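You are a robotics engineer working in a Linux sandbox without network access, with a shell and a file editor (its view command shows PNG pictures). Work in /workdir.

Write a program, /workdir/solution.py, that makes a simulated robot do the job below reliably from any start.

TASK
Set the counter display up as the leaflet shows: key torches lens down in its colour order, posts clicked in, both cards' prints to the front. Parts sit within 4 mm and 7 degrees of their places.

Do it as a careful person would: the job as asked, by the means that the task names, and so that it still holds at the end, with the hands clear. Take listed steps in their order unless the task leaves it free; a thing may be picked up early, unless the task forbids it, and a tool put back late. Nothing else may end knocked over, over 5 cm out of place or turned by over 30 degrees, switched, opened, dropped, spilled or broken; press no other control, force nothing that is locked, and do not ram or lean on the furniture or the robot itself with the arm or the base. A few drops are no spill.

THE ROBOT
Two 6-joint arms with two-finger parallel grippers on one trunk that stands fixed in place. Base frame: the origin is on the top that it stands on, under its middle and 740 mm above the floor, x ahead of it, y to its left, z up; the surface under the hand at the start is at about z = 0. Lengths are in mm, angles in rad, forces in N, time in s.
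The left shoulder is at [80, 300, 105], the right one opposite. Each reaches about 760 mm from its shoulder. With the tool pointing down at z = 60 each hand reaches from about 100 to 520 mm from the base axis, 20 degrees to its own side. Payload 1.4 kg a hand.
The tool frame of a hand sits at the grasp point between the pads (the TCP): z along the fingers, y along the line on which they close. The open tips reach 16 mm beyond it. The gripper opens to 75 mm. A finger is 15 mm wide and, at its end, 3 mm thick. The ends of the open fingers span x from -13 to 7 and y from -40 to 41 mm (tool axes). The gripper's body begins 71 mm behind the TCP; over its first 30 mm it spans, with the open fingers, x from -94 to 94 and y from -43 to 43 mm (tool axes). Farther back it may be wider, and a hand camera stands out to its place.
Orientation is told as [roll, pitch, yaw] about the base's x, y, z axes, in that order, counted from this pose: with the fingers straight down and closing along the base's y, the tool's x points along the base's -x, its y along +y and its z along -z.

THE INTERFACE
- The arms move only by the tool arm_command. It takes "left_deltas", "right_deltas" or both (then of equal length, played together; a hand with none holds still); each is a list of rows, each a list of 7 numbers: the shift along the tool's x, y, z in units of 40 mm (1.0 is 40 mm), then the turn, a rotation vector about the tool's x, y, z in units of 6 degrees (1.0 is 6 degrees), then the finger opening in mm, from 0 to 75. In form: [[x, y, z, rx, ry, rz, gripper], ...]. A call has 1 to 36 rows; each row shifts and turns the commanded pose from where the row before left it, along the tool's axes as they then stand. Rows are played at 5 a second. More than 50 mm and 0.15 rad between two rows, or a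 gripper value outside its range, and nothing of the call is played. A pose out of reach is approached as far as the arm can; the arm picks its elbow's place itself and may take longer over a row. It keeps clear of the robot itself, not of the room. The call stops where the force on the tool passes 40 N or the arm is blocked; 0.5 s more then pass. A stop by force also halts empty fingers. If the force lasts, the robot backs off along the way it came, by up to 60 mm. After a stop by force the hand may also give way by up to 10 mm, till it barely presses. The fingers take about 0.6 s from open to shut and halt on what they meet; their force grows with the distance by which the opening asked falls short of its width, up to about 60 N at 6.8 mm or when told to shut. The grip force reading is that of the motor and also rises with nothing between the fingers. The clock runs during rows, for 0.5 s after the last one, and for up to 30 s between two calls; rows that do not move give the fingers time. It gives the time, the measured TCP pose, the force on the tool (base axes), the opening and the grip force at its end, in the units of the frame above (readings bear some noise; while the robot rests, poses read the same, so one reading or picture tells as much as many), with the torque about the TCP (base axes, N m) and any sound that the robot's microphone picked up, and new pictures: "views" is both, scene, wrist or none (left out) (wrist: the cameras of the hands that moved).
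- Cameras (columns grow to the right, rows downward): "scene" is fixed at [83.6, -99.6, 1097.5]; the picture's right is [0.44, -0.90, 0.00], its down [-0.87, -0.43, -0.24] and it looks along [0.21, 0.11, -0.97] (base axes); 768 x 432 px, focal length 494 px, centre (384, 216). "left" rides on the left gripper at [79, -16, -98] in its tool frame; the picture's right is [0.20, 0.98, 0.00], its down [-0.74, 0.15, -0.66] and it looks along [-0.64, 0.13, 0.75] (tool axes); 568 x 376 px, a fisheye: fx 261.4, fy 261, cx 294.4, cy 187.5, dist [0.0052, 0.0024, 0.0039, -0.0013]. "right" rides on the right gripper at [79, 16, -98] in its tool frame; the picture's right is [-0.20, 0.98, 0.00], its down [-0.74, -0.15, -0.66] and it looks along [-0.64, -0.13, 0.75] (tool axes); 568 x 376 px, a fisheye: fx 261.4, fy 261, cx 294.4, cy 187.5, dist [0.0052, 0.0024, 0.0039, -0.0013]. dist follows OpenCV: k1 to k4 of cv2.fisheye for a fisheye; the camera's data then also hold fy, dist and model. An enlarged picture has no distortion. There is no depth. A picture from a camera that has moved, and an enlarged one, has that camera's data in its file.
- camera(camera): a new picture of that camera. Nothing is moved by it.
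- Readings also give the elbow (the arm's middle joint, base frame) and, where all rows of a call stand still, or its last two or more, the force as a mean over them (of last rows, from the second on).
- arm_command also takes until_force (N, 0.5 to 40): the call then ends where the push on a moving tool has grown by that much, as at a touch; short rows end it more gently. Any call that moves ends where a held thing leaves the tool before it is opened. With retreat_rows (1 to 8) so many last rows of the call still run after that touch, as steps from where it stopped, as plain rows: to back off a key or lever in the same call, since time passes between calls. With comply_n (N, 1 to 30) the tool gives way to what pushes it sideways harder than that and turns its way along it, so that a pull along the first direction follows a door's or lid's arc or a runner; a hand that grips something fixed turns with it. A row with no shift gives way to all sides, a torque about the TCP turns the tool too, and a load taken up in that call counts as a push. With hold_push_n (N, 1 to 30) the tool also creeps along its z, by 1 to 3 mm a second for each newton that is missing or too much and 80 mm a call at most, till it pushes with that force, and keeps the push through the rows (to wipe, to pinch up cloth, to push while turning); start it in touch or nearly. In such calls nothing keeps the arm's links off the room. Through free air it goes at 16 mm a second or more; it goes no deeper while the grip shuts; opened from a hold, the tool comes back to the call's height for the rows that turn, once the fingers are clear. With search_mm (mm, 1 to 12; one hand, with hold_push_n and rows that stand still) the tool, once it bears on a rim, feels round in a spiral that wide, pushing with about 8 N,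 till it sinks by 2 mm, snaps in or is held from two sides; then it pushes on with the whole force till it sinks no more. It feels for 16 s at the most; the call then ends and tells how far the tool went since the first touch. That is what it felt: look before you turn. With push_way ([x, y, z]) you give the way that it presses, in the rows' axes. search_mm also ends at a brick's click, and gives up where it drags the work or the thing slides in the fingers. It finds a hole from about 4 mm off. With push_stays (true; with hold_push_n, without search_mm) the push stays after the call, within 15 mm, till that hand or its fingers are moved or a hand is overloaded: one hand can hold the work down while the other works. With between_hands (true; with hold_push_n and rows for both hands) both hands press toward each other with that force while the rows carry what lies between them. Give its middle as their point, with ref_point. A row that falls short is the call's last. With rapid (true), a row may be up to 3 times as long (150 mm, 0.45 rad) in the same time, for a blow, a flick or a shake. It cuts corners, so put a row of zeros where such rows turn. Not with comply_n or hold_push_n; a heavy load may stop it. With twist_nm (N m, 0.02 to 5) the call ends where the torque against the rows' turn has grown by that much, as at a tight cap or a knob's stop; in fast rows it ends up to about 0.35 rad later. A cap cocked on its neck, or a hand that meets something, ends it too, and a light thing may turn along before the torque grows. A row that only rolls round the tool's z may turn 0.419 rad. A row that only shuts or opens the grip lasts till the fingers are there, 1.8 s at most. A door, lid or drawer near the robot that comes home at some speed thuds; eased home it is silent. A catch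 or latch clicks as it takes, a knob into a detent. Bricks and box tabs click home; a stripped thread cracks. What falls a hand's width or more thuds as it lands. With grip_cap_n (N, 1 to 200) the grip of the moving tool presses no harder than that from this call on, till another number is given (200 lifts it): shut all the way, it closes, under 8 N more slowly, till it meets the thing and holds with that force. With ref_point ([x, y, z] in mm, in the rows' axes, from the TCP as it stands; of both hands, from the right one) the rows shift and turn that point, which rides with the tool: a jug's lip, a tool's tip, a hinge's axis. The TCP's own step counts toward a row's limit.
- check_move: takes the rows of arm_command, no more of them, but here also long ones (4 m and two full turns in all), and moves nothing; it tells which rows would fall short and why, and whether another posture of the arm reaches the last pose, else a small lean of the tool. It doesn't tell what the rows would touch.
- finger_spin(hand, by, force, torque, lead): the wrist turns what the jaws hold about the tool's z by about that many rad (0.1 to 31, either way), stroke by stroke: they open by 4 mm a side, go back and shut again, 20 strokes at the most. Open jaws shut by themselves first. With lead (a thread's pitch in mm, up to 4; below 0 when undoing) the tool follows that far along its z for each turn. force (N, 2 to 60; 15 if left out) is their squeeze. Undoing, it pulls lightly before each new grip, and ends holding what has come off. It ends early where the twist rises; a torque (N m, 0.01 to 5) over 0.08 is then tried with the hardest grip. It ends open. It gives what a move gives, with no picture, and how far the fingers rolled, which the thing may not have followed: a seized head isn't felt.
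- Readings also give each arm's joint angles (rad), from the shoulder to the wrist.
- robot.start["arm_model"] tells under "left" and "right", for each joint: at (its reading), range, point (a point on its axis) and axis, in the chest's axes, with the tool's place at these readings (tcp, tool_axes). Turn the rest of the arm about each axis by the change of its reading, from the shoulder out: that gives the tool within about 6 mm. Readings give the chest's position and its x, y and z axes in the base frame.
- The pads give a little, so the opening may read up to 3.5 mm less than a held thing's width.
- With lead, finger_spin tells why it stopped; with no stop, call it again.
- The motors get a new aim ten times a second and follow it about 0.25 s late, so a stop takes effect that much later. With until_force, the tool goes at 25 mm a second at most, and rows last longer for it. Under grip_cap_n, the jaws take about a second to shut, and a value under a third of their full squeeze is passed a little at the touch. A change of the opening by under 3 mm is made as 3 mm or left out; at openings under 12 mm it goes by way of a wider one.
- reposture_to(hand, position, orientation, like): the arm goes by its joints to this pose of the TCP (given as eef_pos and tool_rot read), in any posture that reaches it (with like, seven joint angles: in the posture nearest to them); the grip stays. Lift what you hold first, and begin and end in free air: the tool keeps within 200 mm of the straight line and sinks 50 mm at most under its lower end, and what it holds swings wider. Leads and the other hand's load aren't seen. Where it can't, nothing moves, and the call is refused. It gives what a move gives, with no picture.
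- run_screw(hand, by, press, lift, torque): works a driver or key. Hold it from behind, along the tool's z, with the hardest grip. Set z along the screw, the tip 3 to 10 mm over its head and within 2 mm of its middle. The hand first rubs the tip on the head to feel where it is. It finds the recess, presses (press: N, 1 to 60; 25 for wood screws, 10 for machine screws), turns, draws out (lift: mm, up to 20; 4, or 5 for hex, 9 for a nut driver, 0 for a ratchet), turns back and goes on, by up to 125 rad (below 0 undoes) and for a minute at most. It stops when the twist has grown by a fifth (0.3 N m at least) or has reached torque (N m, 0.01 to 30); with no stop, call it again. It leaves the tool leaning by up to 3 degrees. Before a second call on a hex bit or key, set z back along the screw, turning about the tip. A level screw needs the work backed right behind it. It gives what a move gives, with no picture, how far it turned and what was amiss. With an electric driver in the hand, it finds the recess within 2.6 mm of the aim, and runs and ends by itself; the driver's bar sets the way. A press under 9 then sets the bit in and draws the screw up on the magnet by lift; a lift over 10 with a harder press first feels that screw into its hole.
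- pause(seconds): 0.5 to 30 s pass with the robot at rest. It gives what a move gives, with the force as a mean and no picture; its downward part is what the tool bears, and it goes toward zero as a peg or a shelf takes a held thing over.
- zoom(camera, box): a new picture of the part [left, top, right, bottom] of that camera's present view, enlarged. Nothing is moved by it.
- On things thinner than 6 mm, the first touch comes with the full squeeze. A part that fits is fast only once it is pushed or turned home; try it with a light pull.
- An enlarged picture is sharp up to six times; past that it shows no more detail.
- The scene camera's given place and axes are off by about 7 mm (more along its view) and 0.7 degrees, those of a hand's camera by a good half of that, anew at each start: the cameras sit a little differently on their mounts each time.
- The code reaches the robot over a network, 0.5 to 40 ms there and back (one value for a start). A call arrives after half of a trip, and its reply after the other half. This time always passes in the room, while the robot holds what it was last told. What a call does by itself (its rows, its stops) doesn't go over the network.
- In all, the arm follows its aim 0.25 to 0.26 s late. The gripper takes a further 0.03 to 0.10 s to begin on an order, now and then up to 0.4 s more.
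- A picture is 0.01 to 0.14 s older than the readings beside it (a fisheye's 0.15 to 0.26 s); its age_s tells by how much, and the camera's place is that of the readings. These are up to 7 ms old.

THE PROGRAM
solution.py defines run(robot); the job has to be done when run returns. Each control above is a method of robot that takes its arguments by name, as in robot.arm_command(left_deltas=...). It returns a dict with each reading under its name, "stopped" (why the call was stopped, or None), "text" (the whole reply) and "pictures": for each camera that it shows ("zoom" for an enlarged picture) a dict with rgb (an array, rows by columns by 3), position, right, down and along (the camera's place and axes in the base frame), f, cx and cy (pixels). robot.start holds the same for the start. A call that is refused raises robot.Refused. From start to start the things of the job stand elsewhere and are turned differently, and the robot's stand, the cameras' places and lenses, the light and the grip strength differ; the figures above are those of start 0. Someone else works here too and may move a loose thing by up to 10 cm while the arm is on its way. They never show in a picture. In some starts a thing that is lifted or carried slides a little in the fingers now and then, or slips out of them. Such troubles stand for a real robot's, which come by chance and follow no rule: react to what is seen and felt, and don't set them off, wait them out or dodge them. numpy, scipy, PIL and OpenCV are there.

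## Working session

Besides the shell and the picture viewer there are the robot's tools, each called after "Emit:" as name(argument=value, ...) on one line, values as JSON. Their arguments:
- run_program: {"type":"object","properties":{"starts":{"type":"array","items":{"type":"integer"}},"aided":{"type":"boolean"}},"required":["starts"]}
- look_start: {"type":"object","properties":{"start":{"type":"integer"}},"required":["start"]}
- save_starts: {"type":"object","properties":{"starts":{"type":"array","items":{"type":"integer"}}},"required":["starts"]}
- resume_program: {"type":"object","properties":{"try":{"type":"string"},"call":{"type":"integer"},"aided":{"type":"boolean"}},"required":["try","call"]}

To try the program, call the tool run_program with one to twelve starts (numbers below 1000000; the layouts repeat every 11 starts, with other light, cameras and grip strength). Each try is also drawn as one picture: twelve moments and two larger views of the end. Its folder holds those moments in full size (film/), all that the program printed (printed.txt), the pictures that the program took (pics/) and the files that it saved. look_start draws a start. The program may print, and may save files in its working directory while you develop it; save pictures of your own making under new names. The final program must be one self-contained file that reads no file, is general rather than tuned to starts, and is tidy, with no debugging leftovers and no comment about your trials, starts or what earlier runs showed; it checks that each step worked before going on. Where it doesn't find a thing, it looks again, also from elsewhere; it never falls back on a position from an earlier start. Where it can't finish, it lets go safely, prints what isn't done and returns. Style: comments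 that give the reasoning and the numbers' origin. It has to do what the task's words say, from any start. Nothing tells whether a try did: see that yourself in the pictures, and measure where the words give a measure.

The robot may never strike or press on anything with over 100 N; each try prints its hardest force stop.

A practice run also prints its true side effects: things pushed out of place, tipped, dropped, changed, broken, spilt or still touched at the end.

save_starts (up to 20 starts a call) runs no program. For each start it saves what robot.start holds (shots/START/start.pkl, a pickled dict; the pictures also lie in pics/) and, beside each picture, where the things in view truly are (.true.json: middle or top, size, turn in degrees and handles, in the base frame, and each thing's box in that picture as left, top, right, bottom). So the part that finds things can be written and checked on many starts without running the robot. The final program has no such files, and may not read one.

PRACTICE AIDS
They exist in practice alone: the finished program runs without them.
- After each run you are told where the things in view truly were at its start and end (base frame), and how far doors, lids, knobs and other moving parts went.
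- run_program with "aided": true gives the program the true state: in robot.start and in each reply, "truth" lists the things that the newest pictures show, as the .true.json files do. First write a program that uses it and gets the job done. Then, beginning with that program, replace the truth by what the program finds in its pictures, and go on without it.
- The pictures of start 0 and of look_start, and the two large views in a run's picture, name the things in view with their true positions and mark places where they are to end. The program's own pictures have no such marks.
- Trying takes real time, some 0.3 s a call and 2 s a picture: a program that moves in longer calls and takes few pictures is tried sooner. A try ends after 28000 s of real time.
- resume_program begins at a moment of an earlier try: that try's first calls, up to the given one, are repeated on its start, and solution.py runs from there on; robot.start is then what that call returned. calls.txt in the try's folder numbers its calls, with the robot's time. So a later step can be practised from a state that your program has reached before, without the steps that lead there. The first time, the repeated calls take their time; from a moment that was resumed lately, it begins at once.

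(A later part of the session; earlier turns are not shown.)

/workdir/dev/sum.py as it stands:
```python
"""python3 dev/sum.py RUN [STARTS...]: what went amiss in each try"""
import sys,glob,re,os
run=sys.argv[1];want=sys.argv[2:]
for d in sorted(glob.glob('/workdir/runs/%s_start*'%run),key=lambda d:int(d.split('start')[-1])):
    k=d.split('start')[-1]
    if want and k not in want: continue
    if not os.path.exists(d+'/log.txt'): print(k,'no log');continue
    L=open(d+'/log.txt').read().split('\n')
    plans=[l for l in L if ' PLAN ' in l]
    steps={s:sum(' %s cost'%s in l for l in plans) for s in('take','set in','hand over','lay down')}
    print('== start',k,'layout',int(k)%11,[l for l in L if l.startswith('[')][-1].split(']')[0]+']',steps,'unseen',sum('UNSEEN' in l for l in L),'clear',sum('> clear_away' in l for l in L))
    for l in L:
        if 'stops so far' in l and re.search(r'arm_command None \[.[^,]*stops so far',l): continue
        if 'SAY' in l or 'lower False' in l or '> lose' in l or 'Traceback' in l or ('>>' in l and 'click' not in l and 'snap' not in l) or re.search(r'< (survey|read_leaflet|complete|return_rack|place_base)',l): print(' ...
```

```bash
cd /workdir; python3 dev/sum.py 053 206 | cut -c1-170 | head -90
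```

```text
== start 206 layout 8 [531 c870 2520s] {'take': 23, 'set in': 2, 'hand over': 8, 'lay down': 1} unseen 88 clear 0
    [88 c122 373s] > lose base
    [88 c122 373s] SAY the base is not where it was; trying again
    [99 c138 400s] > lose base
    [99 c138 400s] SAY the base is not where it was; trying again
    [120 c169 464s] > lose base
    [120 c169 464s] SAY the base is not where it was; trying again
    [156 c270 636s] > lose base
    [156 c270 636s] SAY the base is not where it was; trying again
    [167 c284 670s] > lose base
    [167 c284 670s] SAY the base is not where it was; trying again
    [197 c323 743s] > lose green torch
    [197 c323 743s] SAY the green torch is not where it was; trying again
    [202 c331 765s] > lose green torch
    [202 c331 765s] SAY the green torch is not where it was; trying again
    [207 c338 787s] > lose green torch
    [207 c338 787s] SAY the green torch is not where it was; trying again
    [212 c346 809s] > lose green torch
    [212 c346 809s] SAY the green torch is not where it was; trying again
    [217 c353 832s] > lose green torch
    [217 c353 832s] SAY the green torch is not where it was; trying again
    [217 c353 832s] SAY the green torch could not be brought to its place; trying again
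    [218 c355 847s] > lose base
    [218 c355 847s] SAY the base is not where it was; trying again
    [236 c380 893s] > lose green torch
    [236 c380 893s] SAY the green torch is not where it was; trying again
    [241 c387 909s] > lose green torch
    [241 c387 909s] SAY the green torch is not where it was; trying again
    [246 c395 931s] > lose green torch
    [246 c395 931s] SAY the green torch is not where it was; trying again
    [251 c402 946s] > lose green torch
    [251 c402 946s] SAY the green torch is not where it was; trying again
    [256 c410 962s] > lose green torch
    [256 c410 962s] SAY the green torch is not where it was; trying again
    [256 c410 962s] SAY the green torch could not be brought to its place; trying again
    [257 c412 974s] > lose base
    [257 c412 974s] SAY the base is not where it was; trying again
    [288 c454 1057s] > lose green torch
    [288 c454 1057s] SAY the green torch is not where it was; trying again
    [293 c462 1074s] > lose green torch
    [293 c462 1074s] SAY the green torch is not where it was; trying again
    [298 c470 1111s] > lose green torch
    [298 c470 1111s] SAY the green torch is not where it was; trying again
    [303 c478 1180s] > lose green torch
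    [303 c478 1180s] SAY the green torch is not where it was; trying again
    [312 c498 1344s] SAY the green torch is not where it was; trying again
    [315 c512 1394s] > lose green torch
    [315 c512 1394s] SAY the green torch could not be brought to its place; trying again
    [318 c517 1455s] > lose base
    [318 c517 1455s] SAY the base is not where it was; trying again
    [386 c608 1766s] > lose green torch
    [386 c608 1766s] SAY the green torch is not where it was; trying again
    [391 c616 1785s] > lose green torch
    [391 c616 1785s] SAY the green torch is not where it was; trying again
    [440 c688 2003s] SAY the green torch is not where it was; trying again
    [447 c714 2094s] SAY the green torch is not where it was; trying again
    [449 c720 2125s] SAY the green torch is not where it was; trying again
    [452 c730 2147s] > lose green torch
    [452 c730 2147s] SAY the green torch could not be brought to its place; trying again
    [455 c735 2159s] > lose base
    [455 c735 2159s] SAY the base is not where it was; trying again
    [509 c814 2314s] > lose green torch
    [509 c814 2314s] SAY the green torch is not where it was; trying again
    [519 c837 2399s] SAY the green torch is not where it was; trying again
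    [521 c842 2446s] SAY the green torch is not where it was; trying again
    [523 c847 2458s] SAY the green torch is not where it was; trying again
    [525 c852 2471s] SAY the green torch is not where it was; trying again
    [528 c862 2502s] > lose green torch
    [528 c862 2502s] SAY the green torch could not be brought to its place; trying again
    [531 c868 2516s] > lose base
    [531 c868 2516s] SAY the base is not where it was; trying again
    [531 c868 2516s] < complete TROUBLE a part keeps failing, and the next ones would be in its way
```

```bash
cd /workdir && python3 dev/sum.py 053 207 208 209 210 211 212 213 214 215 216 217 | cut -c1-170 | head -90
```

```text
== start 207 layout 9 [334 c874 1904s] {'take': 16, 'set in': 16, 'hand over': 9, 'lay down': 0} unseen 6 clear 1
    [84 c119 390s] > lose base
    [84 c119 390s] SAY the base is not where it was; trying again
    [168 c372 737s] SAY the fingers meet something on their way to the yellow torch; trying again
    [279 c729 1510s] < lower False
== start 208 layout 10 [344 c883 1786s] {'take': 17, 'set in': 16, 'hand over': 8, 'lay down': 0} unseen 8 clear 0
    [143 c330 600s]   >> arm_command stopped in row 4 (left hand): the held thing left the tool; the commanded pose is now the measured one ['stopped in row 4 (left hand)
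    [143 c330 600s] SAY the yellow torch has slipped in the left hand; trying again
    [143 c332 601s] > lose yellow torch
    [321 c855 1720s] > lose rack
    [321 c855 1720s] SAY the rack is not where it was; trying again
== start 209 layout 0 [308 c776 1660s] {'take': 17, 'set in': 16, 'hand over': 8, 'lay down': 1} unseen 6 clear 0
== start 210 layout 1 [340 c848 1897s] {'take': 17, 'set in': 16, 'hand over': 8, 'lay down': 1} unseen 13 clear 0
== start 211 layout 2 [351 c961 2020s] {'take': 18, 'set in': 16, 'hand over': 10, 'lay down': 0} unseen 11 clear 0
    [65 c103 269s] > lose low step
    [65 c103 269s] SAY the low step is not where it was; trying again
    [143 c331 668s]   >> arm_command stopped in row 7 (right hand): the held thing left the tool; the commanded pose is now the measured one ['stopped in row 7 (right han
    [143 c331 668s] SAY the yellow torch has slipped in the right hand; trying again
    [143 c333 669s] > lose yellow torch
    [246 c633 1313s] < lower False
    [259 c685 1397s] < lower False
    [263 c702 1425s]   >> arm_command stopped in row 17 (right hand): the arm was blocked; the commanded pose is now the measured one ['stopped in row 17 (right hand): th
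== start 212 layout 3 [296 c780 1661s] {'take': 16, 'set in': 16, 'hand over': 8, 'lay down': 0} unseen 9 clear 0
== start 213 layout 4 [346 c908 2192s] {'take': 18, 'set in': 16, 'hand over': 8, 'lay down': 2} unseen 2 clear 1
== start 214 layout 5 [519 c1536 2812s] {'take': 21, 'set in': 25, 'hand over': 10, 'lay down': 1} unseen 28 clear 3
    [127 c290 570s] < lower False
    [259 c714 1209s] < lower False
    [274 c785 1337s] < lower False
    [278 c799 1360s] < lower False
    [278 c800 1361s] SAY the post does not go into its seat; trying again
    [283 c826 1401s] < lower False
    [287 c844 1424s] < lower False
    [291 c865 1454s] < lower False
    [295 c878 1475s] < lower False
    [299 c897 1507s]   >> arm_command stopped in row 17 (right hand): the arm was blocked; the commanded pose is now the measured one ['stopped in row 17 (right hand): th
    [322 c985 1703s] < lower False
    [340 c1042 1797s] SAY the pictures disagree on where the cap is; trying again
    [363 c1117 1930s] SAY the pictures disagree on where the cap is; trying again
    [364 c1119 1938s] SAY the base has moved; trying again
    [374 c1142 1983s] SAY the pictures disagree on where the cap is; trying again
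    [375 c1144 1992s] SAY the base has moved; trying again
    [376 c1146 2012s]   >> arm_command None ['the right forearm leant on something, up to 6 N']
    [378 c1154 2020s] > lose cap
    [378 c1154 2020s] SAY the cap could not be brought to its place; trying again
    [419 c1234 2208s] < lower False
    [425 c1260 2254s] < lower False
    [425 c1261 2256s] SAY the cap does not go into its seat; trying again
    [430 c1277 2288s] < lower False
    [434 c1289 2318s] < lower False
    [438 c1307 2352s] < lower False
    [442 c1322 2385s] < lower False
    [450 c1350 2437s] < lower False
    [454 c1364 2467s] < lower False
    [454 c1365 2469s] SAY the cap does not go into its seat; trying again
    [459 c1379 2517s] > lose cap
    [459 c1379 2517s] SAY the cap is not where it was; trying again
    [464 c1387 2565s] > lose cap
    [464 c1387 2565s] SAY the cap is not where it was; trying again
    [494 c1488 2738s] < lower False
== start 215 layout 6 [345 c902 1903s] {'take': 19, 'set in': 16, 'hand over': 8, 'lay down': 2} unseen 16 clear 0
    [78 c130 313s] > lose tall step
    [78 c130 313s] SAY the tall step is not where it was; trying again
    [237 c603 1012s] < lower False
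== start 216 layout 7 [339 c850 1914s] {'take': 17, 'set in': 17, 'hand over': 8, 'lay down': 0} unseen 8 clear 0
    [67 c115 321s]   >> arm_command stopped in row 9 (right hand): the held thing left the tool; the commanded pose is now the measured one ['stopped in row 9 (right hand
    [67 c115 321s] SAY the low step has slipped in the right hand; trying again
    [67 c117 322s] > lose low step
== start 217 layout 8 [341 c889 2103s] {'take': 20, 'set in': 16, 'hand over': 8, 'lay down': 4} unseen 6 clear 0
    [170 c385 806s]   >> arm_command stopped in row 1 (left hand): the held thing left the tool; the commanded pose is now the measured one ['stopped in row 1 (left hand)
    [170 c385 806s] SAY the red torch has slipped in the left hand; trying again
    [170 c387 807s] > lose red torch
```

View /workdir/runs/053_start206/film.png

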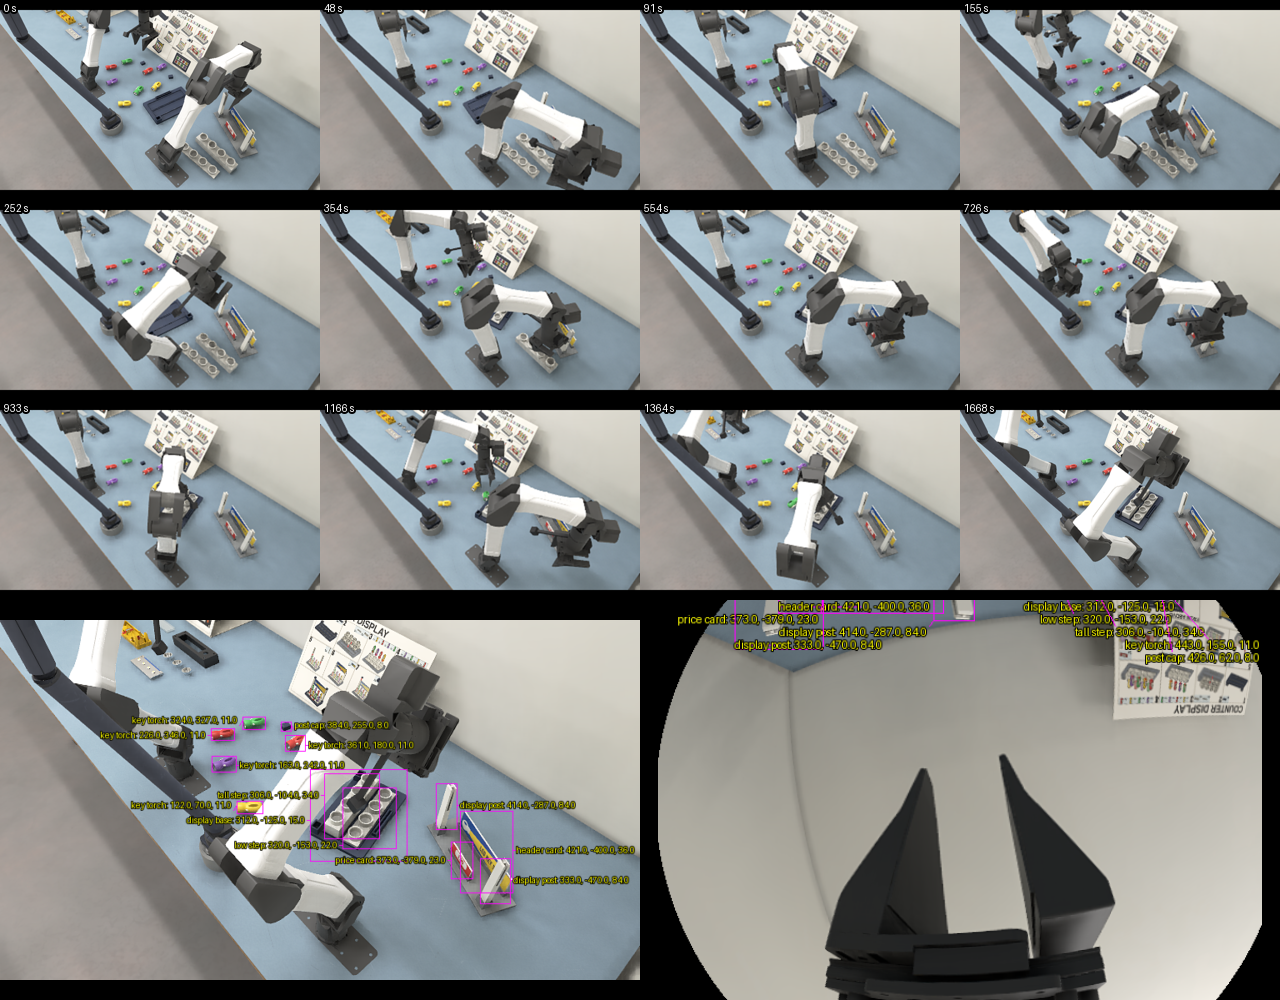

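```bash
cd /workdir && grep -n "fit \|UNSEEN\|rec " runs/053_start206/log.txt | cut -d: -f2- | cut -c1-130 | awk 'NR<=130' | grep -v "False *$" | head -120
```

```text
[1 c3 4s]   fit left finger+ match 0.75 surprise 6 n 820 moved 9.6/0.1
[2 c7 8s]   fit right finger+ match 0.79 surprise 6 n 846 moved 9.6/0.1
[4 c12 47s]   rec scene rack [ 399. -394.   13.] True match 0.80 colour 0.64 (373 -372 -0 | 0 -0 -114)
[5 c13 52s]   rec scene cap [388. 254.   8.] True match 0.92 colour 0.93 (385 262 -0 | 0 -0 -11)
[7 c15 60s]   rec scene yellow torch [126.  72.  11.] True match 0.98 colour 0.75 (96 93 13 | 101 -75 46)
[8 c16 62s]   rec scene red torch [231. 347.  11.] True match 0.98 colour 0.77 (197 362 13 | 101 -75 60)
[9 c17 65s]   rec scene purple torch [167. 239.  11.] True match 0.95 colour 0.81 (132 250 13 | 101 -75 75)
[10 c18 67s]   rec scene green torch [234.  97.  11.] True match 0.97 colour 0.78 (200 92 13 | 101 -75 97)
[11 c19 70s]   rec scene green torch [329. 327.  11.] True match 0.97 colour 0.79 (293 340 13 | 101 -75 66)
[23 c32 170s]   rec scene leaflet [527.  87.  37.] True match 0.85 colour 0.54 (505 191 -0 | 0 -0 -90)
[24 c33 175s]   rec scene cap [425.  66.   8.] True match 0.81 colour 0.94 (426 67 -0 | -0 0 149)
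[25 c34 177s]   rec scene purple torch [444. 159.  11.] True match 0.98 colour 0.75 (412 159 13 | 101 -75 82)
[26 c35 180s]   rec scene yellow torch [321.  65.  11.] True match 0.98 colour 0.70 (288 55 13 | 101 -75 95)
[27 c36 183s]   rec scene red torch [362. 187.  11.] True match 0.97 colour 0.76 (330 184 13 | 101 -75 81)
[30 c41 202s]   fit right rack++++ match 0.62 surprise 6 n 1857 moved 36.4/5.5
[30 c41 209s]   fit right rack++++ match 0.83 surprise 6 n 1590 moved 37.2/4.2
[32 c43 219s]   rec right tall step [ 242. -411.   12.] True match 0.91 colour 0.93 (239 -400 -0 | 0 -0 88)
[34 c46 229s]   rec scene low step [ 164. -364.   12.] True match 0.92 colour 0.59 (165 -369 -0 | -0 0 93)
[37 c50 238s]   fit left tall step match 0.42 surprise 1 n 174 moved 5.3/2.7
[37 c50 240s]   fit left tall step match 0.78 surprise 26 n 223 moved 88.1/7.9
[37 c50 242s]   fit left tall step match 0.49 surprise 12 n 226 moved 85.0/9.9
[38 c51 244s]   fit left low step match 0.11 surprise 1 n 279 moved 4.1/0.6
[38 c51 245s]   fit left low step match 0.13 surprise 3 n 290 moved 7.4/3.3
[38 c51 247s]   fit left low step match 0.19 surprise 8 n 278 moved 41.3/2.4
[38 c51 248s]   UNSEEN low step
[47 c66 279s]   fit right yellow torch match 0.99 surprise 0 n 415 moved 5.0/0.6
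[48 c67 279s]   fit right green torch match 0.98 surprise 1 n 382 moved 2.0/0.4
[50 c69 282s]   rec right base [272. -68.  15.] False  doubt
[54 c75 291s]   fit right yellow torch match 0.98 surprise 3 n 343 moved 5.3/0.7
[55 c76 292s]   fit right green torch match 0.97 surprise 0 n 245 moved 0.4/0.2
[57 c78 295s]   rec right base [308. -51.  15.] True match 0.91 colour 0.96 (272 -63 -0 | 0 -0 170)
[58 c80 298s]   fit left base match 0.16 surprise 1 n 345 moved 12.5/1.2
[58 c80 298s]   fit left base match 0.17 surprise 4 n 348 moved 16.9/3.4
[58 c80 299s]   fit left base match 0.32 surprise 16 n 325 moved 56.1/5.0
[58 c80 299s]   UNSEEN base
[59 c81 300s]   fit left purple torch match 0.95 surprise 9 n 413 moved 30.9/2.5
[60 c82 301s]   fit left red torch match 0.05 surprise 0 n 175 moved 0.3/0.0
[60 c82 302s]   fit left red torch match 0.06 surprise 0 n 170 moved 3.1/0.2
[60 c82 303s]   fit left red torch match 0.67 surprise 3 n 43 moved 23.6/1.9
[60 c82 303s]   UNSEEN red torch
[61 c85 307s]   fit right base match 0.93 surprise 1 n 278 moved 1.2/0.1
[62 c86 308s]   fit right yellow torch match 0.98 surprise 1 n 313 moved 1.6/0.1
[63 c87 309s]   fit right green torch match 0.97 surprise 0 n 245 moved 0.3/0.0
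[64 c89 313s]   fit left green torch match 0.34 surprise 3 n 297 moved 6.0/0.8
[64 c89 314s]   fit left green torch match 0.32 surprise 1 n 303 moved 6.0/0.3
[64 c89 315s]   fit left green torch match 0.19 surprise 0 n 283 moved 2.8/3.1
[64 c89 315s]   UNSEEN green torch
[65 c90 316s]   fit left red torch match 0.06 surprise 0 n 274 moved 1.0/0.1
[65 c90 316s]   fit left red torch match 0.07 surprise 0 n 275 moved 1.1/0.9
[65 c90 317s]   fit left red torch match 0.15 surprise 7 n 382 moved 36.8/15.5
[65 c90 317s]   UNSEEN red torch
[66 c91 319s]   fit left red torch match 0.11 surprise 0 n 351 moved 2.3/0.4
[66 c91 319s]   fit left red torch match 0.17 surprise 3 n 442 moved 9.8/1.6
[66 c91 320s]   fit left red torch match 0.23 surprise 7 n 285 moved 33.6/3.9
[66 c91 320s]   UNSEEN red torch
[67 c93 324s]   fit right base match 0.83 surprise 1 n 288 moved 1.4/0.2
[67 c93 325s]   fit right base match 0.82 surprise 0 n 287 moved 1.4/0.2
[68 c94 326s]   fit right yellow torch match 0.97 surprise 0 n 272 moved 0.5/0.1
[69 c95 327s]   fit right green torch match 0.98 surprise 2 n 420 moved 1.4/0.2
[70 c97 329s]   fit right yellow torch match 0.97 surprise 1 n 436 moved 1.5/0.3
[71 c98 330s]   fit right green torch match 0.98 surprise 2 n 328 moved 1.6/0.2
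[72 c99 331s]   fit right purple torch match 0.97 surprise 0 n 379 moved 0.5/0.1
[73 c100 332s]   fit right red torch match 0.98 surprise 0 n 257 moved 0.6/0.2
[74 c101 333s]   fit right yellow torch match 0.98 surprise 3 n 254 moved 1.6/0.1
[75 c102 334s]   fit right purple torch match 0.98 surprise 0 n 269 moved 0.2/0.0
[76 c103 335s]   fit right cap match 0.95 surprise 0 n 399 moved 0.4/0.0
[77 c104 336s]   fit right cap match 0.87 surprise 6 n 340 moved 2.3/0.2
[77 c104 337s]   fit right cap match 0.87 surprise 0 n 340 moved 2.4/0.2
[78 c106 340s]   fit left red torch match 0.05 surprise 0 n 297 moved 1.0/0.1
[78 c106 340s]   fit left red torch match 0.06 surprise 0 n 297 moved 1.2/0.1
[78 c106 341s]   fit left red torch match 0.08 surprise 4 n 282 moved 27.6/0.9
[78 c106 341s]   UNSEEN red torch
[79 c107 342s]   fit left green torch match 0.26 surprise 1 n 279 moved 4.3/0.4
[79 c107 343s]   fit left green torch match 0.29 surprise 5 n 277 moved 8.8/7.1
[79 c107 343s]   fit left green torch match 0.57 surprise 2 n 245 moved 20.4/2.2
[79 c107 343s]   UNSEEN green torch
[80 c109 347s]   fit right low step match 0.89 surprise 4 n 247 moved 2.9/0.4
[81 c110 347s]   fit right tall step match 0.51 surprise 0 n 406 moved 1.3/0.2
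[81 c110 348s]   fit right tall step match 0.92 surprise 3 n 416 moved 2.4/7.0
[82 c112 352s]   fit left red torch match 0.02 surprise 1 n 271 moved 3.4/0.4
[82 c112 352s]   fit left red torch match 0.02 surprise 0 n 270 moved 2.5/0.2
[82 c112 353s]   fit left red torch match 0.17 surprise 13 n 262 moved 47.0/5.6
[82 c112 353s]   UNSEEN red torch
[83 c113 354s]   fit left green torch match 0.21 surprise 0 n 259 moved 1.9/0.4
[83 c113 355s]   fit left green torch match 0.38 surprise 10 n 267 moved 15.3/4.5
[83 c113 356s]   fit left green torch match 0.95 surprise 3 n 277 moved 19.8/5.2
[84 c115 360s]   fit right red torch match 0.98 surprise 6 n 283 moved 7.7/0.7
[85 c116 361s]   fit scene leaflet match 0.84 surprise 1 n 331 moved 7.2/0.6
[87 c119 365s]   fit right leaflet match 0.74 surprise 2 n 298 moved 8.5/1.1
[88 c122 371s]   fit left base match 0.24 surprise 0 n 352 moved 0.2/0.3
[88 c122 373s]   fit left base match 0.22 surprise 0 n 333 moved 2.6/2.6
[88 c122 373s]   fit left base match 0.26 surprise 4 n 352 moved 24.2/1.9
[88 c122 373s]   UNSEEN base
[95 c132 389s]   fit right yellow torch match 0.93 surprise 2 n 230 moved 4.7/0.4
[96 c133 390s]   fit right yellow torch match 0.98 surprise 2 n 237 moved 2.3/0.4
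[98 c135 392s]   rec right base [276. -41.  15.] True match 0.90 colour 0.98 (261 -58 -0 | 0 -0 171)
[99 c138 398s]   fit left base match 0.28 surprise 9 n 362 moved 18.5/2.9
[99 c138 399s]   fit left base match 0.31 surprise 9 n 360 moved 21.6/2.7
[99 c138 400s]   fit left base match 0.23 surprise 4 n 290 moved 12.4/2.8
[99 c138 400s]   UNSEEN base
[106 c150 415s]   fit right yellow torch match 0.95 surprise 1 n 253 moved 3.1/0.5
[107 c151 416s]   fit right green torch match 0.97 surprise 2 n 447 moved 1.7/0.3
[112 c158 426s]   fit left rack++++ match 0.14 surprise 4 n 1465 moved 13.5/1.5
[112 c158 429s]   fit left rack++++ match 0.14 surprise 4 n 1332 moved 6.2/7.7
[112 c158 430s]   fit left rack++++ match 0.10 surprise 5 n 1292 moved 30.3/6.6
[112 c158 430s]   UNSEEN rack
[113 c159 433s]   fit left low step match 0.09 surprise 0 n 220 moved 0.7/0.1
[113 c159 434s]   fit left low step match 0.16 surprise 3 n 193 moved 10.7/6.2
[113 c159 436s]   fit left low step match 0.08 surprise 1 n 197 moved 20.1/3.8
[113 c159 436s]   UNSEEN low step
[116 c163 446s]   fit left rack++++ match 0.19 surprise 2 n 1259 moved 10.6/0.9
[116 c163 449s]   fit left rack++++ match 0.19 surprise 2 n 1258 moved 12.2/0.9
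[116 c163 451s]   fit left rack++++ match 0.20 surprise 4 n 1318 moved 31.4/5.7
[116 c163 451s]   UNSEEN rack
[117 c164 454s]   fit left yellow torch match 0.21 surprise 8 n 258 moved 22.9/2.3
[117 c164 454s]   fit left yellow torch match 0.16 surprise 8 n 249 moved 26.5/2.7
[117 c164 454s]   fit left yellow torch match 0.85 surprise 8 n 253 moved 39.5/4.8
[119 c166 457s]   rec left base [ 367. -133.   15.] True match 0.86 colour 0.99 (335 -99 0 | 0 -0 172)
```

```bash
cd /workdir && awk -F'[][ ]' '$2>=244 && $2<=300' runs/053_start214/log.txt | cut -c1-150 | grep -v "^\[.*glide.*XX" | head -230 | awk '!/glide/ || NR%2==0' | head -170
```

```text
[244 c679 1122s]   fit left yellow torch match 0.98 surprise 0 n 358 moved 0.4/0.1
[245 c680 1123s]   fit left red torch match 0.94 surprise 1 n 201 moved 0.6/0.2
[246 c681 1124s]   fit left yellow torch match 0.96 surprise 0 n 189 moved 0.5/0.1
[247 c682 1125s]   fit left green torch match 0.97 surprise 0 n 218 moved 0.5/0.2
[248 c683 1126s]   fit left purple torch match 0.98 surprise 0 n 267 moved 0.5/0.1
[249 c685 1131s]   fit right base++ match 0.86 surprise 1 n 750 moved 0.9/0.1
[249 c685 1133s]   fit right base++ match 0.88 surprise 1 n 727 moved 0.9/0.2
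[250 c686 1135s]   fit right low step match 0.88 surprise 0 n 223 moved 0.5/0.0
[250 c686 1135s] > complete
[250 c686 1135s] DONE low step miss 0.8 0.1 
[250 c686 1135s] DONE tall step miss 0.6 0.1 
[250 c686 1135s] DONE green torch miss 0.8 0.6 
[250 c686 1135s] DONE purple torch miss 0.6 1.4 
[250 c686 1135s] DONE red torch miss 0.5 1.8 
[250 c686 1135s] DONE yellow torch miss 0.4 1.8 
[250 c686 1135s] DONE red torch miss 0.8 0.8 
[250 c686 1135s] DONE yellow torch miss 0.6 0.4 
[250 c686 1135s] DONE green torch miss 0.5 1.1 
[250 c686 1135s] DONE purple torch miss 0.6 1.6 
[250 c686 1136s] PLAN post right take cost 0.2 at (438 -475 6 | 0 -0 -61) (-5 0 144 | 180 24 180)
[250 c686 1136s] > take right post
[250 c686 1136s] > grip right post
[251 c688 1144s]   fit right rack++++ match 0.87 surprise 6 n 1372 moved 4.0/0.5
[251 c688 1148s]   fit right rack++++ match 0.88 surprise 2 n 1379 moved 4.1/0.4
[251 c690 1150s]     glide right (430 -463 173 | 180 24 119) miss [ 0.   1.1 -1.7] 0.2 F [-4.8, 2.4, -3.7] open 31.5
[252 c691 1152s]   fit right rack+ match 0.81 surprise 7 n 560 moved 3.7/0.4
[252 c691 1153s]   fit right rack+ match 0.80 surprise 2 n 552 moved 5.2/1.3
[252 c691 1155s]   fit right rack+ match 0.63 surprise 2 n 551 moved 6.4/1.2
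[252 c691 1155s]   fit right post match 0.91 surprise 0 n 317 moved 0.0/0.0
[252 c693 1157s]     glide right (435 -472 150 | 180 24 119) miss [-0.3 -0.5  0.8] 0.4 F [1.1, 0.2, 0.3] open 31.5
[253 c696 1161s]   fit right post match 0.96 surprise 1 n 317 moved 3.6/1.1
[253 c696 1161s] STATE 696
[253 c696 1161s] PLAN post right set in cost 0.2 at (434 -480 40 | -0 -1 -61) 
[253 c696 1161s] > set_in right
[254 c698 1178s]   fit right base++ match 0.88 surprise 2 n 589 moved 2.0/0.3
[255 c699 1179s]   fit right post match 0.94 surprise 0 n 321 moved 0.4/0.2
[255 c700 1180s]     glide right (215 -151 184 | -180 23 -179) miss [1.4 1.4 0.4] 0.4 F [2.5, 2.1, 3.5] open 13.3
[255 c701 1180s] > second_eye right
[255 c702 1182s] > lower right
[255 c703 1183s]     glide right (215 -151 180 | -180 23 -179) miss [-0.1  0.  -0.9] 0.2 F [-0.1, 0.0, 0.9] open 13.3
[256 c704 1185s]   fit left base match 0.79 surprise 2 n 191 moved 0.7/0.5
[256 c704 1187s]   fit left base match 0.82 surprise 0 n 190 moved 0.7/0.8
[256 c704 1188s]   fit left post match 0.81 surprise 1 n 320 moved 0.6/0.4
[256 c704 1189s]   fit left post match 0.84 surprise 0 n 319 moved 2.4/0.7
[257 c705 1191s]   fit right base match 0.91 surprise 1 n 308 moved 0.6/0.0
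[257 c705 1192s]   fit right post match 0.95 surprise 1 n 330 moved 0.3/0.1
[258 c707 1195s]   fit left base match 0.77 surprise 1 n 185 moved 0.3/0.1
[258 c707 1198s]   fit left base match 0.79 surprise 0 n 182 moved 0.5/0.4
[258 c707 1200s]   fit left base match 0.76 surprise 0 n 186 moved 0.5/0.6
[258 c707 1201s]   fit left post match 0.85 surprise 0 n 321 moved 0.4/0.0
[258 c707 1202s]   fit left post match 0.83 surprise 0 n 323 moved 2.2/0.5
[259 c708 1205s]   fit right base match 0.94 surprise 1 n 311 moved 0.7/0.1
[259 c708 1205s]   fit right post match 0.94 surprise 1 n 327 moved 0.4/0.0
[259 c710 1207s]     glide right (215 -151 176 | -180 24 -179) miss [-1.2  0.5 -0.8] 0.4 F [-1.2, -1.5, -1.0] open 13.3
[259 c712 1208s]     glide right (215 -151 176 | -180 24 -179) miss [-0.6 -0.1 -0.6] 0.2 F [-0.7, -1.1, -2.4] open 13.3
[259 c714 1209s]     glide right (215 -151 168 | -180 24 -179) miss [0.9 1.1 5.3] 0.7 F [-0.3, 0.1, 7.1] open 13.3
[259 c714 1209s] < lower False
[259 c715 1210s]     glide right (215 -150 182 | 180 24 -179) miss [-0.   0.6 -1.1] 0.4 F [0.5, -0.8, -0.7] open 13.3
[259 c715 1210s] > second_eye right
[259 c716 1214s] > lower right
[259 c718 1215s]     glide right (215 -151 180 | -180 24 -179) miss [-0.1  1.1  0.3] 0.3 F [0.7, 0.2, -0.7] open 13.3
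[260 c719 1217s]   fit left base match 0.71 surprise 1 n 357 moved 1.6/0.2
[260 c719 1219s]   fit left base match 0.72 surprise 0 n 345 moved 1.4/0.3
[260 c719 1220s]   fit left base match 0.71 surprise 0 n 347 moved 1.5/0.3
[260 c719 1220s]   fit left post match 0.93 surprise 1 n 334 moved 1.2/0.3
[261 c720 1222s]   fit right base match 0.91 surprise 1 n 306 moved 0.8/0.1
[261 c720 1222s]   fit right post match 0.97 surprise 4 n 329 moved 0.7/0.1
[261 c722 1223s]     glide right (214 -151 177 | -180 24 -179) miss [ 0.  -0.7 -0.5] 0.3 F [-1.0, -1.1, -0.3] open 13.3
[262 c724 1226s]   fit left base match 0.73 surprise 0 n 339 moved 0.4/0.0
[262 c724 1228s]   fit left base match 0.73 surprise 0 n 341 moved 0.3/0.2
[262 c724 1229s]   fit left base match 0.74 surprise 0 n 342 moved 0.4/0.4
[262 c724 1229s]   fit left post match 0.95 surprise 2 n 334 moved 1.0/0.2
[263 c725 1231s]   fit right base match 0.91 surprise 1 n 303 moved 0.6/0.1
[263 c725 1232s]   fit right post match 0.96 surprise 3 n 333 moved 0.6/0.1
[263 c726 1233s]     glide right (214 -151 176 | -180 24 -179) miss [ 0.6 -0.3  0.7] 0.2 F [1.2, 2.9, 2.2] open 13.3
[263 c728 1234s]     glide right (214 -151 176 | -180 24 -179) miss [-0.1  0.1  0.1] 0.2 F [-0.1, -0.9, -0.9] open 13.3
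[263 c730 1236s]     glide right (214 -151 152 | -180 24 -179) miss [-0.  -0.8  3.1] 0.3 F [0.1, 0.6, 2.9] open 13.3
[263 c730 1236s] < lower True
[263 c730 1236s] > press_home right
[263 c733 1243s]     press 16 F [0.0, 0.3, 14.2] moved [-1.5 -1.2 -1.4] open 13.3
[263 c734 1245s]   >> arm_command None ['heard: snap']
[263 c734 1245s]     press 24 F [0.8, -0.4, 19.5] moved [-3.  -1.  -4.8] open 13.3
[263 c735 1248s]     press 2 F [0.5, -2.2, -1.0] moved [-1.2  1.  -1.2] open 13.3
[263 c735 1248s] > let_go right
[263 c736 1249s]     glide right (213 -151 154 | -180 24 -179) miss [ 0.2 -0.1  0.1] 0.1 F [0.2, 0.0, -0.2] open 13.3
[264 c739 1253s]   fit left base match 0.00 surprise 0 n 0 moved 0.0/0.0
[264 c739 1253s]   fit left base match 0.00 surprise 0 n 0 moved 0.0/0.0
[264 c739 1253s]   fit left base match 0.00 surprise 0 n 0 moved 0.0/0.0
[264 c739 1253s]   UNSEEN base
[264 c739 1253s]   fit left post match 0.00 surprise 0 n 0 moved 0.0/0.0
[264 c739 1253s]   fit left post match 0.00 surprise 0 n 0 moved 0.0/0.0
[264 c739 1253s]   fit left post match 0.00 surprise 0 n 0 moved 0.0/0.0
[264 c739 1253s]   UNSEEN post
[265 c740 1254s]   fit right base match 0.93 surprise 1 n 282 moved 0.7/0.1
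[265 c740 1255s]   fit right post match 0.91 surprise 4 n 279 moved 0.2/0.3
[265 c740 1255s] STATE 740
[265 c740 1255s] DONE post miss 0.1 0.1 
[265 c740 1257s] PLAN post right take cost 7.8 at (534 -651 6 | 0 -0 -61) (-7 0 140 | 180 60 180)
[265 c740 1257s] > take right post
[265 c740 1257s] > grip right post
[266 c743 1262s]   fit right rack+ match 0.89 surprise 5 n 349 moved 3.6/0.4
[266 c743 1263s]   fit right post match 0.88 surprise 0 n 349 moved 0.1/0.1
[266 c744 1263s]     glide right (531 -645 146 | 180 60 119) miss [-1.2  0.3 -0.5] 0.3 F [-2.1, 2.1, -0.5] open 30.3
[266 c746 1264s]     glide right (531 -645 146 | 180 60 119) miss [ 0.2 -1.2  0.3] 0.3 F [0.3, -0.2, -0.4] open 30.3
[266 c749 1266s]     glide right (530 -645 180 | -179 60 119) miss [-0.6  1.  -0.3] 0.5 F [-6.9, 3.1, -3.1] open 13.3
[267 c750 1268s]   fit right post match 0.83 surprise 3 n 325 moved 4.6/1.4
[267 c750 1270s]   fit right post match 0.83 surprise 0 n 324 moved 4.9/1.5
[267 c750 1270s] STATE 750
[267 c750 1270s] PLAN post right set in cost 4.7 at (532 -652 42 | -0 -1 -61) 
[267 c750 1270s] > set_in right
[268 c752 1276s]   fit right post match 0.87 surprise 0 n 338 moved 1.0/0.2
[268 c753 1277s] > second_eye right
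[268 c754 1281s] > lower right
[268 c755 1281s]     glide right (413 -146 175 | -180 59 -178) miss [-0.1  0.8  1. ] 0.3 F [0.5, 0.0, -0.1] open 13.3
[269 c757 1285s]   fit left base match 0.82 surprise 0 n 287 moved 1.1/0.1
[269 c757 1287s]   fit left base match 0.78 surprise 0 n 287 moved 1.8/0.4
[269 c757 1290s]   fit left base match 0.67 surprise 0 n 286 moved 2.8/0.7
[269 c757 1291s]   fit left post match 0.92 surprise 3 n 329 moved 2.6/1.3
[270 c758 1292s]   fit right base match 0.00 surprise 0 n 0 moved 0.0/0.0
[270 c758 1292s]   fit right base match 0.00 surprise 0 n 0 moved 0.0/0.0
[270 c758 1292s]   fit right base match 0.00 surprise 0 n 0 moved 0.0/0.0
[270 c758 1292s]   UNSEEN base
[270 c758 1293s]   fit right post match 0.83 surprise 0 n 273 moved 0.3/0.0
[270 c758 1294s]   fit right post match 0.92 surprise 5 n 271 moved 5.1/3.3
[270 c759 1295s]     glide right (410 -146 171 | -180 59 -175) miss [-0.8  0.9 -2.1] 0.4 F [0.5, 0.3, -1.2] open 13.3
[270 c761 1296s]     glide right (410 -146 171 | -180 59 -175) miss [-0.5 -0.7 -1.4] 0.5 F [-0.7, -1.3, -1.4] open 13.3
[270 c763 1297s]     glide right (410 -146 171 | -180 59 -175) miss [-0.  -0.2 -0.1] 0.2 F [-1.1, 0.1, -1.1] open 13.3
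[271 c764 1300s]   fit left base match 0.76 surprise 0 n 283 moved 0.3/0.0
[271 c764 1302s]   fit left base match 0.76 surprise 0 n 284 moved 1.0/0.3
[271 c764 1306s]   fit left base match 0.63 surprise 0 n 291 moved 2.1/0.5
[271 c764 1307s]   fit left post match 0.76 surprise 9 n 355 moved 5.5/1.3
[271 c764 1307s]   fit left post match 0.92 surprise 2 n 355 moved 5.4/2.3
[272 c765 1309s]   fit right base match 0.00 surprise 0 n 0 moved 0.0/0.0
[272 c765 1309s]   fit right base match 0.00 surprise 0 n 0 moved 0.0/0.0
[272 c765 1309s]   fit right base match 0.00 surprise 0 n 0 moved 0.0/0.0
[272 c765 1309s]   UNSEEN base
[272 c765 1310s]   fit right post match 0.91 surprise 1 n 271 moved 0.8/0.4
[272 c767 1311s]     glide right (411 -146 171 | -180 60 -175) miss [ 0.2 -1.7  0.1] 0.4 F [2.0, 1.3, 0.0] open 13.3
[272 c769 1312s]     glide right (411 -146 171 | -180 60 -175) miss [-0.5 -0.8  0. ] 0.2 F [-2.8, -2.4, -2.0] open 13.3
[273 c771 1316s]   fit left base match 0.78 surprise 0 n 290 moved 0.3/0.0
[273 c771 1318s]   fit left base match 0.77 surprise 0 n 290 moved 1.1/0.2
[273 c771 1321s]   fit left base match 0.69 surprise 0 n 284 moved 2.9/0.9
[273 c771 1322s]   fit left post match 0.84 surprise 0 n 345 moved 0.5/0.2
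[273 c771 1324s]   fit left post match 0.92 surprise 1 n 343 moved 2.2/1.8
[274 c772 1326s]   fit right base match 0.00 surprise 0 n 0 moved 0.0/0.0
[274 c772 1326s]   fit right base match 0.00 surprise 0 n 0 moved 0.0/0.0
[274 c772 1326s]   fit right base match 0.00 surprise 0 n 0 moved 0.0/0.0
[274 c772 1326s]   UNSEEN base
[274 c772 1326s]   fit right post match 0.94 surprise 0 n 271 moved 0.3/0.2
[274 c773 1327s]     glide right (411 -146 169 | -180 60 -175) miss [1.6 0.9 2.2] 0.5 F [0.0, 0.4, 1.1] open 13.3
[274 c775 1328s]     glide right (411 -146 169 | -180 60 -175) miss [-0.2  0.1 -2. ] 0.6 F [-0.6, 0.2, -3.0] open 13.3
[274 c777 1329s]     glide right (411 -146 169 | -180 60 -175) miss [-0.5 -1.  -0.2] 0.1 F [-2.0, -2.4, -2.8] open 13.3
[274 c779 1332s]     glide right (411 -146 145 | -180 60 -175) miss [ 5.2  0.6 19.1] 2.9 F [-2.2, -1.5, 5.1] open 13.3
[274 c781 1333s]     glide right (412 -146 142 | -180 60 -175) miss [ 5.5  0.2 22. ] 3.7 F [-3.4, -1.6, 4.9] open 13.3
[274 c783 1335s]     glide right (409 -146 142 | -180 60 -175) miss [ 8.   1.3 21.9] 3.8 F [-1.7, -0.2, 4.9] open 13.3
[274 c785 1337s]     glide right (412 -146 142 | -180 60 -175) miss [ 5.8  0.4 21.8] 3.8 F [-2.2, -2.0, 5.6] open 13.3
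[274 c785 1337s] < lower False
[274 c786 1339s]     glide right (418 -146 175 | 179 64 -177) miss [-1.   0.4 -0.2] 0.2 F [0.8, -0.7, -1.0] open 13.3
[274 c786 1339s] > second_eye right
[274 c787 1342s] > lower right
[275 c789 1344s]   fit left base match 0.76 surprise 0 n 215 moved 0.5/0.1
[275 c789 1346s]   fit left base match 0.75 surprise 0 n 210 moved 0.6/0.5
[275 c789 1348s]   fit left base match 0.77 surprise 0 n 209 moved 0.9/0.5
[275 c789 1348s]   fit left post match 0.32 surprise 3 n 266 moved 2.4/0.4
[275 c789 1349s]   fit left post match 0.93 surprise 4 n 267 moved 14.3/6.1
[276 c790 1350s]   fit right base match 0.00 surprise 0 n 0 moved 0.0/0.0
[276 c790 1350s]   fit right base match 0.00 surprise 0 n 0 moved 0.0/0.0
[276 c790 1350s]   fit right base match 0.00 surprise 0 n 0 moved 0.0/0.0
[276 c790 1350s]   UNSEEN base
[276 c790 1351s]   fit right post match 0.77 surprise 1 n 262 moved 1.2/0.1
```

```bash
cd /workdir && sed -n 1,135p src/c_arm.py | sed -n 70,135p; grep -n "^class Fit" -A150 src/e_fit.py
```

```text
    points = []
    for z in levels:
        back, front, inner, outer = (np.interp(-z, -FINGER[:, 0], FINGER[:, k]) for k in range(1, 5))
        points.append(box(np.linspace(back, front, 2 + int((front - back) / pitch)), (inner, outer), [z]))
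    return np.vstack(points)


class Arm(Frame):
    """The true pose of a hand's tool, as it follows from the joints' readings and the belief."""

    FINE = finger_points((TIP, 12, 8, 3, -3, -11.5, -20, -28, -35, -44, -52.2, -60.7), 8)
    COARSE = finger_points((TIP, 2, -11.5, -35, -52.2), 30)
    # Found by watching one part from many postures: the gears' play, and how the joints yield per metre of
    # level lever to the hand's weight. Whatever else the model lacks also goes into the play.
    PLAY = np.array([0.1, 0.05, 0.06, 0.15, 0.2, 0.4]) * DEG
    SAG = np.array([0, 0.011, 0.014, 0.075, 0.11, 0])

    def __init__(self, belief, side, foot):
        super().__init__(belief, foot, spread(8, 3, 0.8, 0.3))
        self.side = side
        self.shoulders = Obstacles(placed(foot, SHOULDER) + placed(shift(y=-2 * foot[1, 3]) @ foot, SHOULDER), -np.inf)
        self.zeros = belief.add(np.array([1, 1, 1, 3, 3, 3]) * DEG)
        self.sag = belief.add(0.6 * self.SAG + 1e-4)
        self.play = belief.add(self.PLAY)
        self.q, self.levers, self.opening = np.zeros(6), np.zeros(6), 75.0
        self.camera = self.lens = self.held = None
        self.cached = (None, None)

    def read(self, reading):
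        """Takes the tool's pose as the motors tell it."""
        q = joint_angles(inv(self.home) @ reading)
        travel = np.abs(q - self.q).max()
        self.belief.fade(self.play, np.exp(-travel / 0.4 - min(travel / 0.05, 1) * 0.15), np.diag(self.PLAY ** 2))
        self.q, self.levers = q, self.levers_at(q)

    def doubt(self, P, times):
        """Widens a covariance by what a false fit may have done to the calibration: some 2 mm at the hand."""
        P[self.part, self.part] += np.diag((times * spread(1, 1, 0.05, 0.05)) ** 2)
        P[self.zeros, self.zeros] += np.diag((times * np.array([0.1, 0.15, 0.15, 0.3, 0.3, 0.3]) * DEG) ** 2)

    @staticmethod
    def levers_at(q):
        frames = joint_frames(q)
        weight = apply(frames[6], (-44, 0, -100))
        return np.stack([np.cross(T[..., :3, joint[1]], T[..., :3, 3] - weight)[..., 2]
                         for T, joint in zip(frames, JOINTS)], -1) / 1000

    def errors(self, levers):
        x = self.belief.x
        return x[self.zeros] + x[self.play] + (self.SAG + x[self.sag]) * levers

    def frames_at(self, q):
        foot = self.local
        return [foot @ T for T in joint_frames(q + self.errors(self.levers_at(q)))]

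    def frames(self):
        q = self.q + self.errors(self.levers)
        key = q.tobytes() + self.belief.x[self.part].tobytes()
        if key != self.cached[0]:
            self.cached = (key, self.local @ np.array(joint_frames(q)))
        return self.cached[1]

    @property
    def pose(self):
        return self.frames()[6]

197:class Fit:
198-    """The belief's errors that bring some things onto a view's edges. The belief takes them only on accept."""
199-
200-    def __init__(self, view, things, covariance):
201-        self.view, self.things, self.P = view, things, covariance
202-        self.belief = view.camera.belief
203-        self.start = self.x = self.belief.x.copy()
204-        self.marks, self.match, self.surprise = [], 0.0, 0.0
205-
206-    def mark(self, outline, count):
207-        self.marks = [m for m in (Marks(self.view, thing, outline, count) for thing in self.things) if len(m) > 5]
208-        # A part in its seat, beside others of its colour, may show little but its creases.
209-        if outline and sum(map(len, self.marks)) < 30:
210-            return self.mark(False, count)
211-        if self.marks:
212-            self.A = np.vstack([m.thing.twists() - self.view.camera.twists() for m in self.marks])
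213-        return bool(self.marks)
214-
215-    def gathered(self, name):
216-        return np.concatenate([getattr(m, name) for m in self.marks])
217-
218-    def update(self, P):
219-        """The Kalman step from the start, under the covariance P: new errors, new covariance's loss, gain."""
220-        PA = P @ self.A.T
221-        S = self.A @ PA
222-        K = inv(np.eye(len(S)) + self.H @ S)
223-        return self.start + PA @ (K @ self.pull), (PA, K), self.pull @ S @ K @ self.pull
224-
225-    def refine(self, x, reaches, count=300):
226-        """Wide searches use only edges between colours, which cannot be mistaken for a rib beside them."""
227-        self.belief.x, self.match = x.copy(), 0.0
228-        for reach in reaches:
229-            if not self.mark(reach > 1.6, count):
230-                break
231-            for widths in ((0.6, 0.3), (0.3, 0.2)):
232-                for m in self.marks:
233-                    m.search(reach)
234-                for width in widths:
235-                    H, g = zip(*[m.equations(width * reach) for m in self.marks])
236-                    self.H = block_diag(*H)
237-                    self.pull = self.H @ self.A @ (self.belief.x - self.start) - np.concatenate(g)
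238-                    self.belief.x, (_, K), _ = self.update(self.P)
239-        else:
240-            hits = np.concatenate([m.agreement() for m in self.marks])
241-            across, say = self.gathered("across"), self.gathered("say")
242-            # A long part that has slid along itself still meets its long edges, so the worst direction counts.
243-            missed = np.linalg.eigvals(inv(across.T @ across + 5 * np.eye(2)) @ across[~hits].T @ across[~hits]).real.max()
244-            self.match = min(say @ hits / (len(hits) + 6), 1.1 - missed)
245-            self.surprise = (K @ self.pull) @ self.A @ (self.belief.x - self.start)
246-        self.x, self.belief.x = self.belief.x, self.start.copy()
247-        return self.worth
248-
249-    @property
250-    def worth(self):
251-        return self.match - 0.004 * self.surprise
252-
253-    def seek(self, tries=4):
254-        """Tries a grid over what the covariance allows, and refines the best few of its points."""
255-        if not self.mark(True, 120):
256-            return self
257-        uv, J = zip(*[m.projection() for m in self.marks])
258-        uv, scale = np.vstack(uv), self.gathered("scale")
259-        root = np.linalg.cholesky(self.P + np.diag(1e-6 * np.diag(self.P) + 1e-14))
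260-        J = np.concatenate([j @ a for j, a in zip(J, np.split(self.A @ root, len(J)))])
261-        # Only a few mixtures of the errors move the picture much; the grid runs along those.
262-        _, size, modes = np.linalg.svd((J * scale[:, None, None]).reshape(-1, len(root)), full_matrices=False)
263-        size, modes = np.maximum(size[:6] / np.sqrt(len(uv)), 1e-6), modes[:6]
264-        pitch = max(1.5, 1.5 * np.median(scale))
265-        while np.prod(2 * np.floor(2.6 * size / pitch) + 1) > 20000:
266-            pitch *= 1.1
267-        grid = np.array(list(itertools.product(*[np.arange(-(2.6 * s // pitch), 2.6 * s // pitch + 1) * pitch / s for s in size])))
268-        grid, J = grid[norm(grid, axis=1) < 3], J @ modes.T
269-        less = max(1.0, 0.4 * pitch / np.median(scale))
270-        small = cv2.resize(self.view.log, None, fx=1 / less, fy=1 / less, interpolation=cv2.INTER_AREA)
271-        slope = np.concatenate(np.gradient(cv2.GaussianBlur(small, (0, 0), 1.5), axis=(1, 0)), 2) * 1.5 * np.sqrt(2 * np.pi)
272-        slope = np.pad(slope, ((1, 1), (1, 1), (0, 0)))
273-        contrast, across, say, signed = map(self.gathered, ("contrast", "across", "say", "signed"))
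274-        want = contrast / np.maximum(0.6 * (contrast ** 2).sum(1, keepdims=True), 0.05)
275-        want = (across[:, :, None] * want[:, None]).reshape(-1, 6).astype(np.float32)
276-        score = -0.004 * (grid ** 2).sum(1)
277-        for part in np.array_split(np.arange(len(grid)), 1 + len(grid) // 1000):
278-            at = ((uv + np.tensordot(grid[part], J, (1, 2)) + 0.5) / less + 1).astype(int)
279-            seen = slope[at[..., 1].clip(0, len(slope) - 1), at[..., 0].clip(0, slope.shape[1] - 1)]
280-            met = np.einsum("gpc,pc->gp", seen, want)
281-            score[part] += np.where(signed, met, np.abs(met)).clip(-0.3, 1) @ say / len(say)
282-        reaches = [r for r in (2 * pitch, pitch) if r > 2.5] + [2.5, 1.5, 0.8]
283-        best = (self.refine(self.start, reaches, 150), self.x)
284-        for _ in range(tries):
285-            if best[0] > 0.88 or not np.isfinite(score.max()):
286-                break
287-            step = grid[score.argmax()]
288-            score[norm((grid - step) * size, axis=1) < 2.1 * pitch] = -np.inf
289-            worth = self.refine(self.start + root @ (step @ modes), reaches, 150)
290-            if worth > best[0]:
291-                best = (worth, self.x)
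292-        self.refine(best[1], (1.2, 0.7))
293-        return self
294-
295-    def accept(self, trust=1.0):
296-        """Keeps the result. Things are taken to have stayed put unless the picture speaks against it."""
297-        belief, self.H, self.pull = self.belief, trust * self.H, trust * self.pull
298-        stayed = self.update(self.P)[2] - self.update(belief.P)[2] < 16
299-        P = belief.P if stayed else self.P
300-        belief.x, (PA, K), _ = self.update(P)
301-        P = P - PA @ K @ self.H @ PA.T
302-        belief.P = (P + P.T) / 2
303-        return stayed
```

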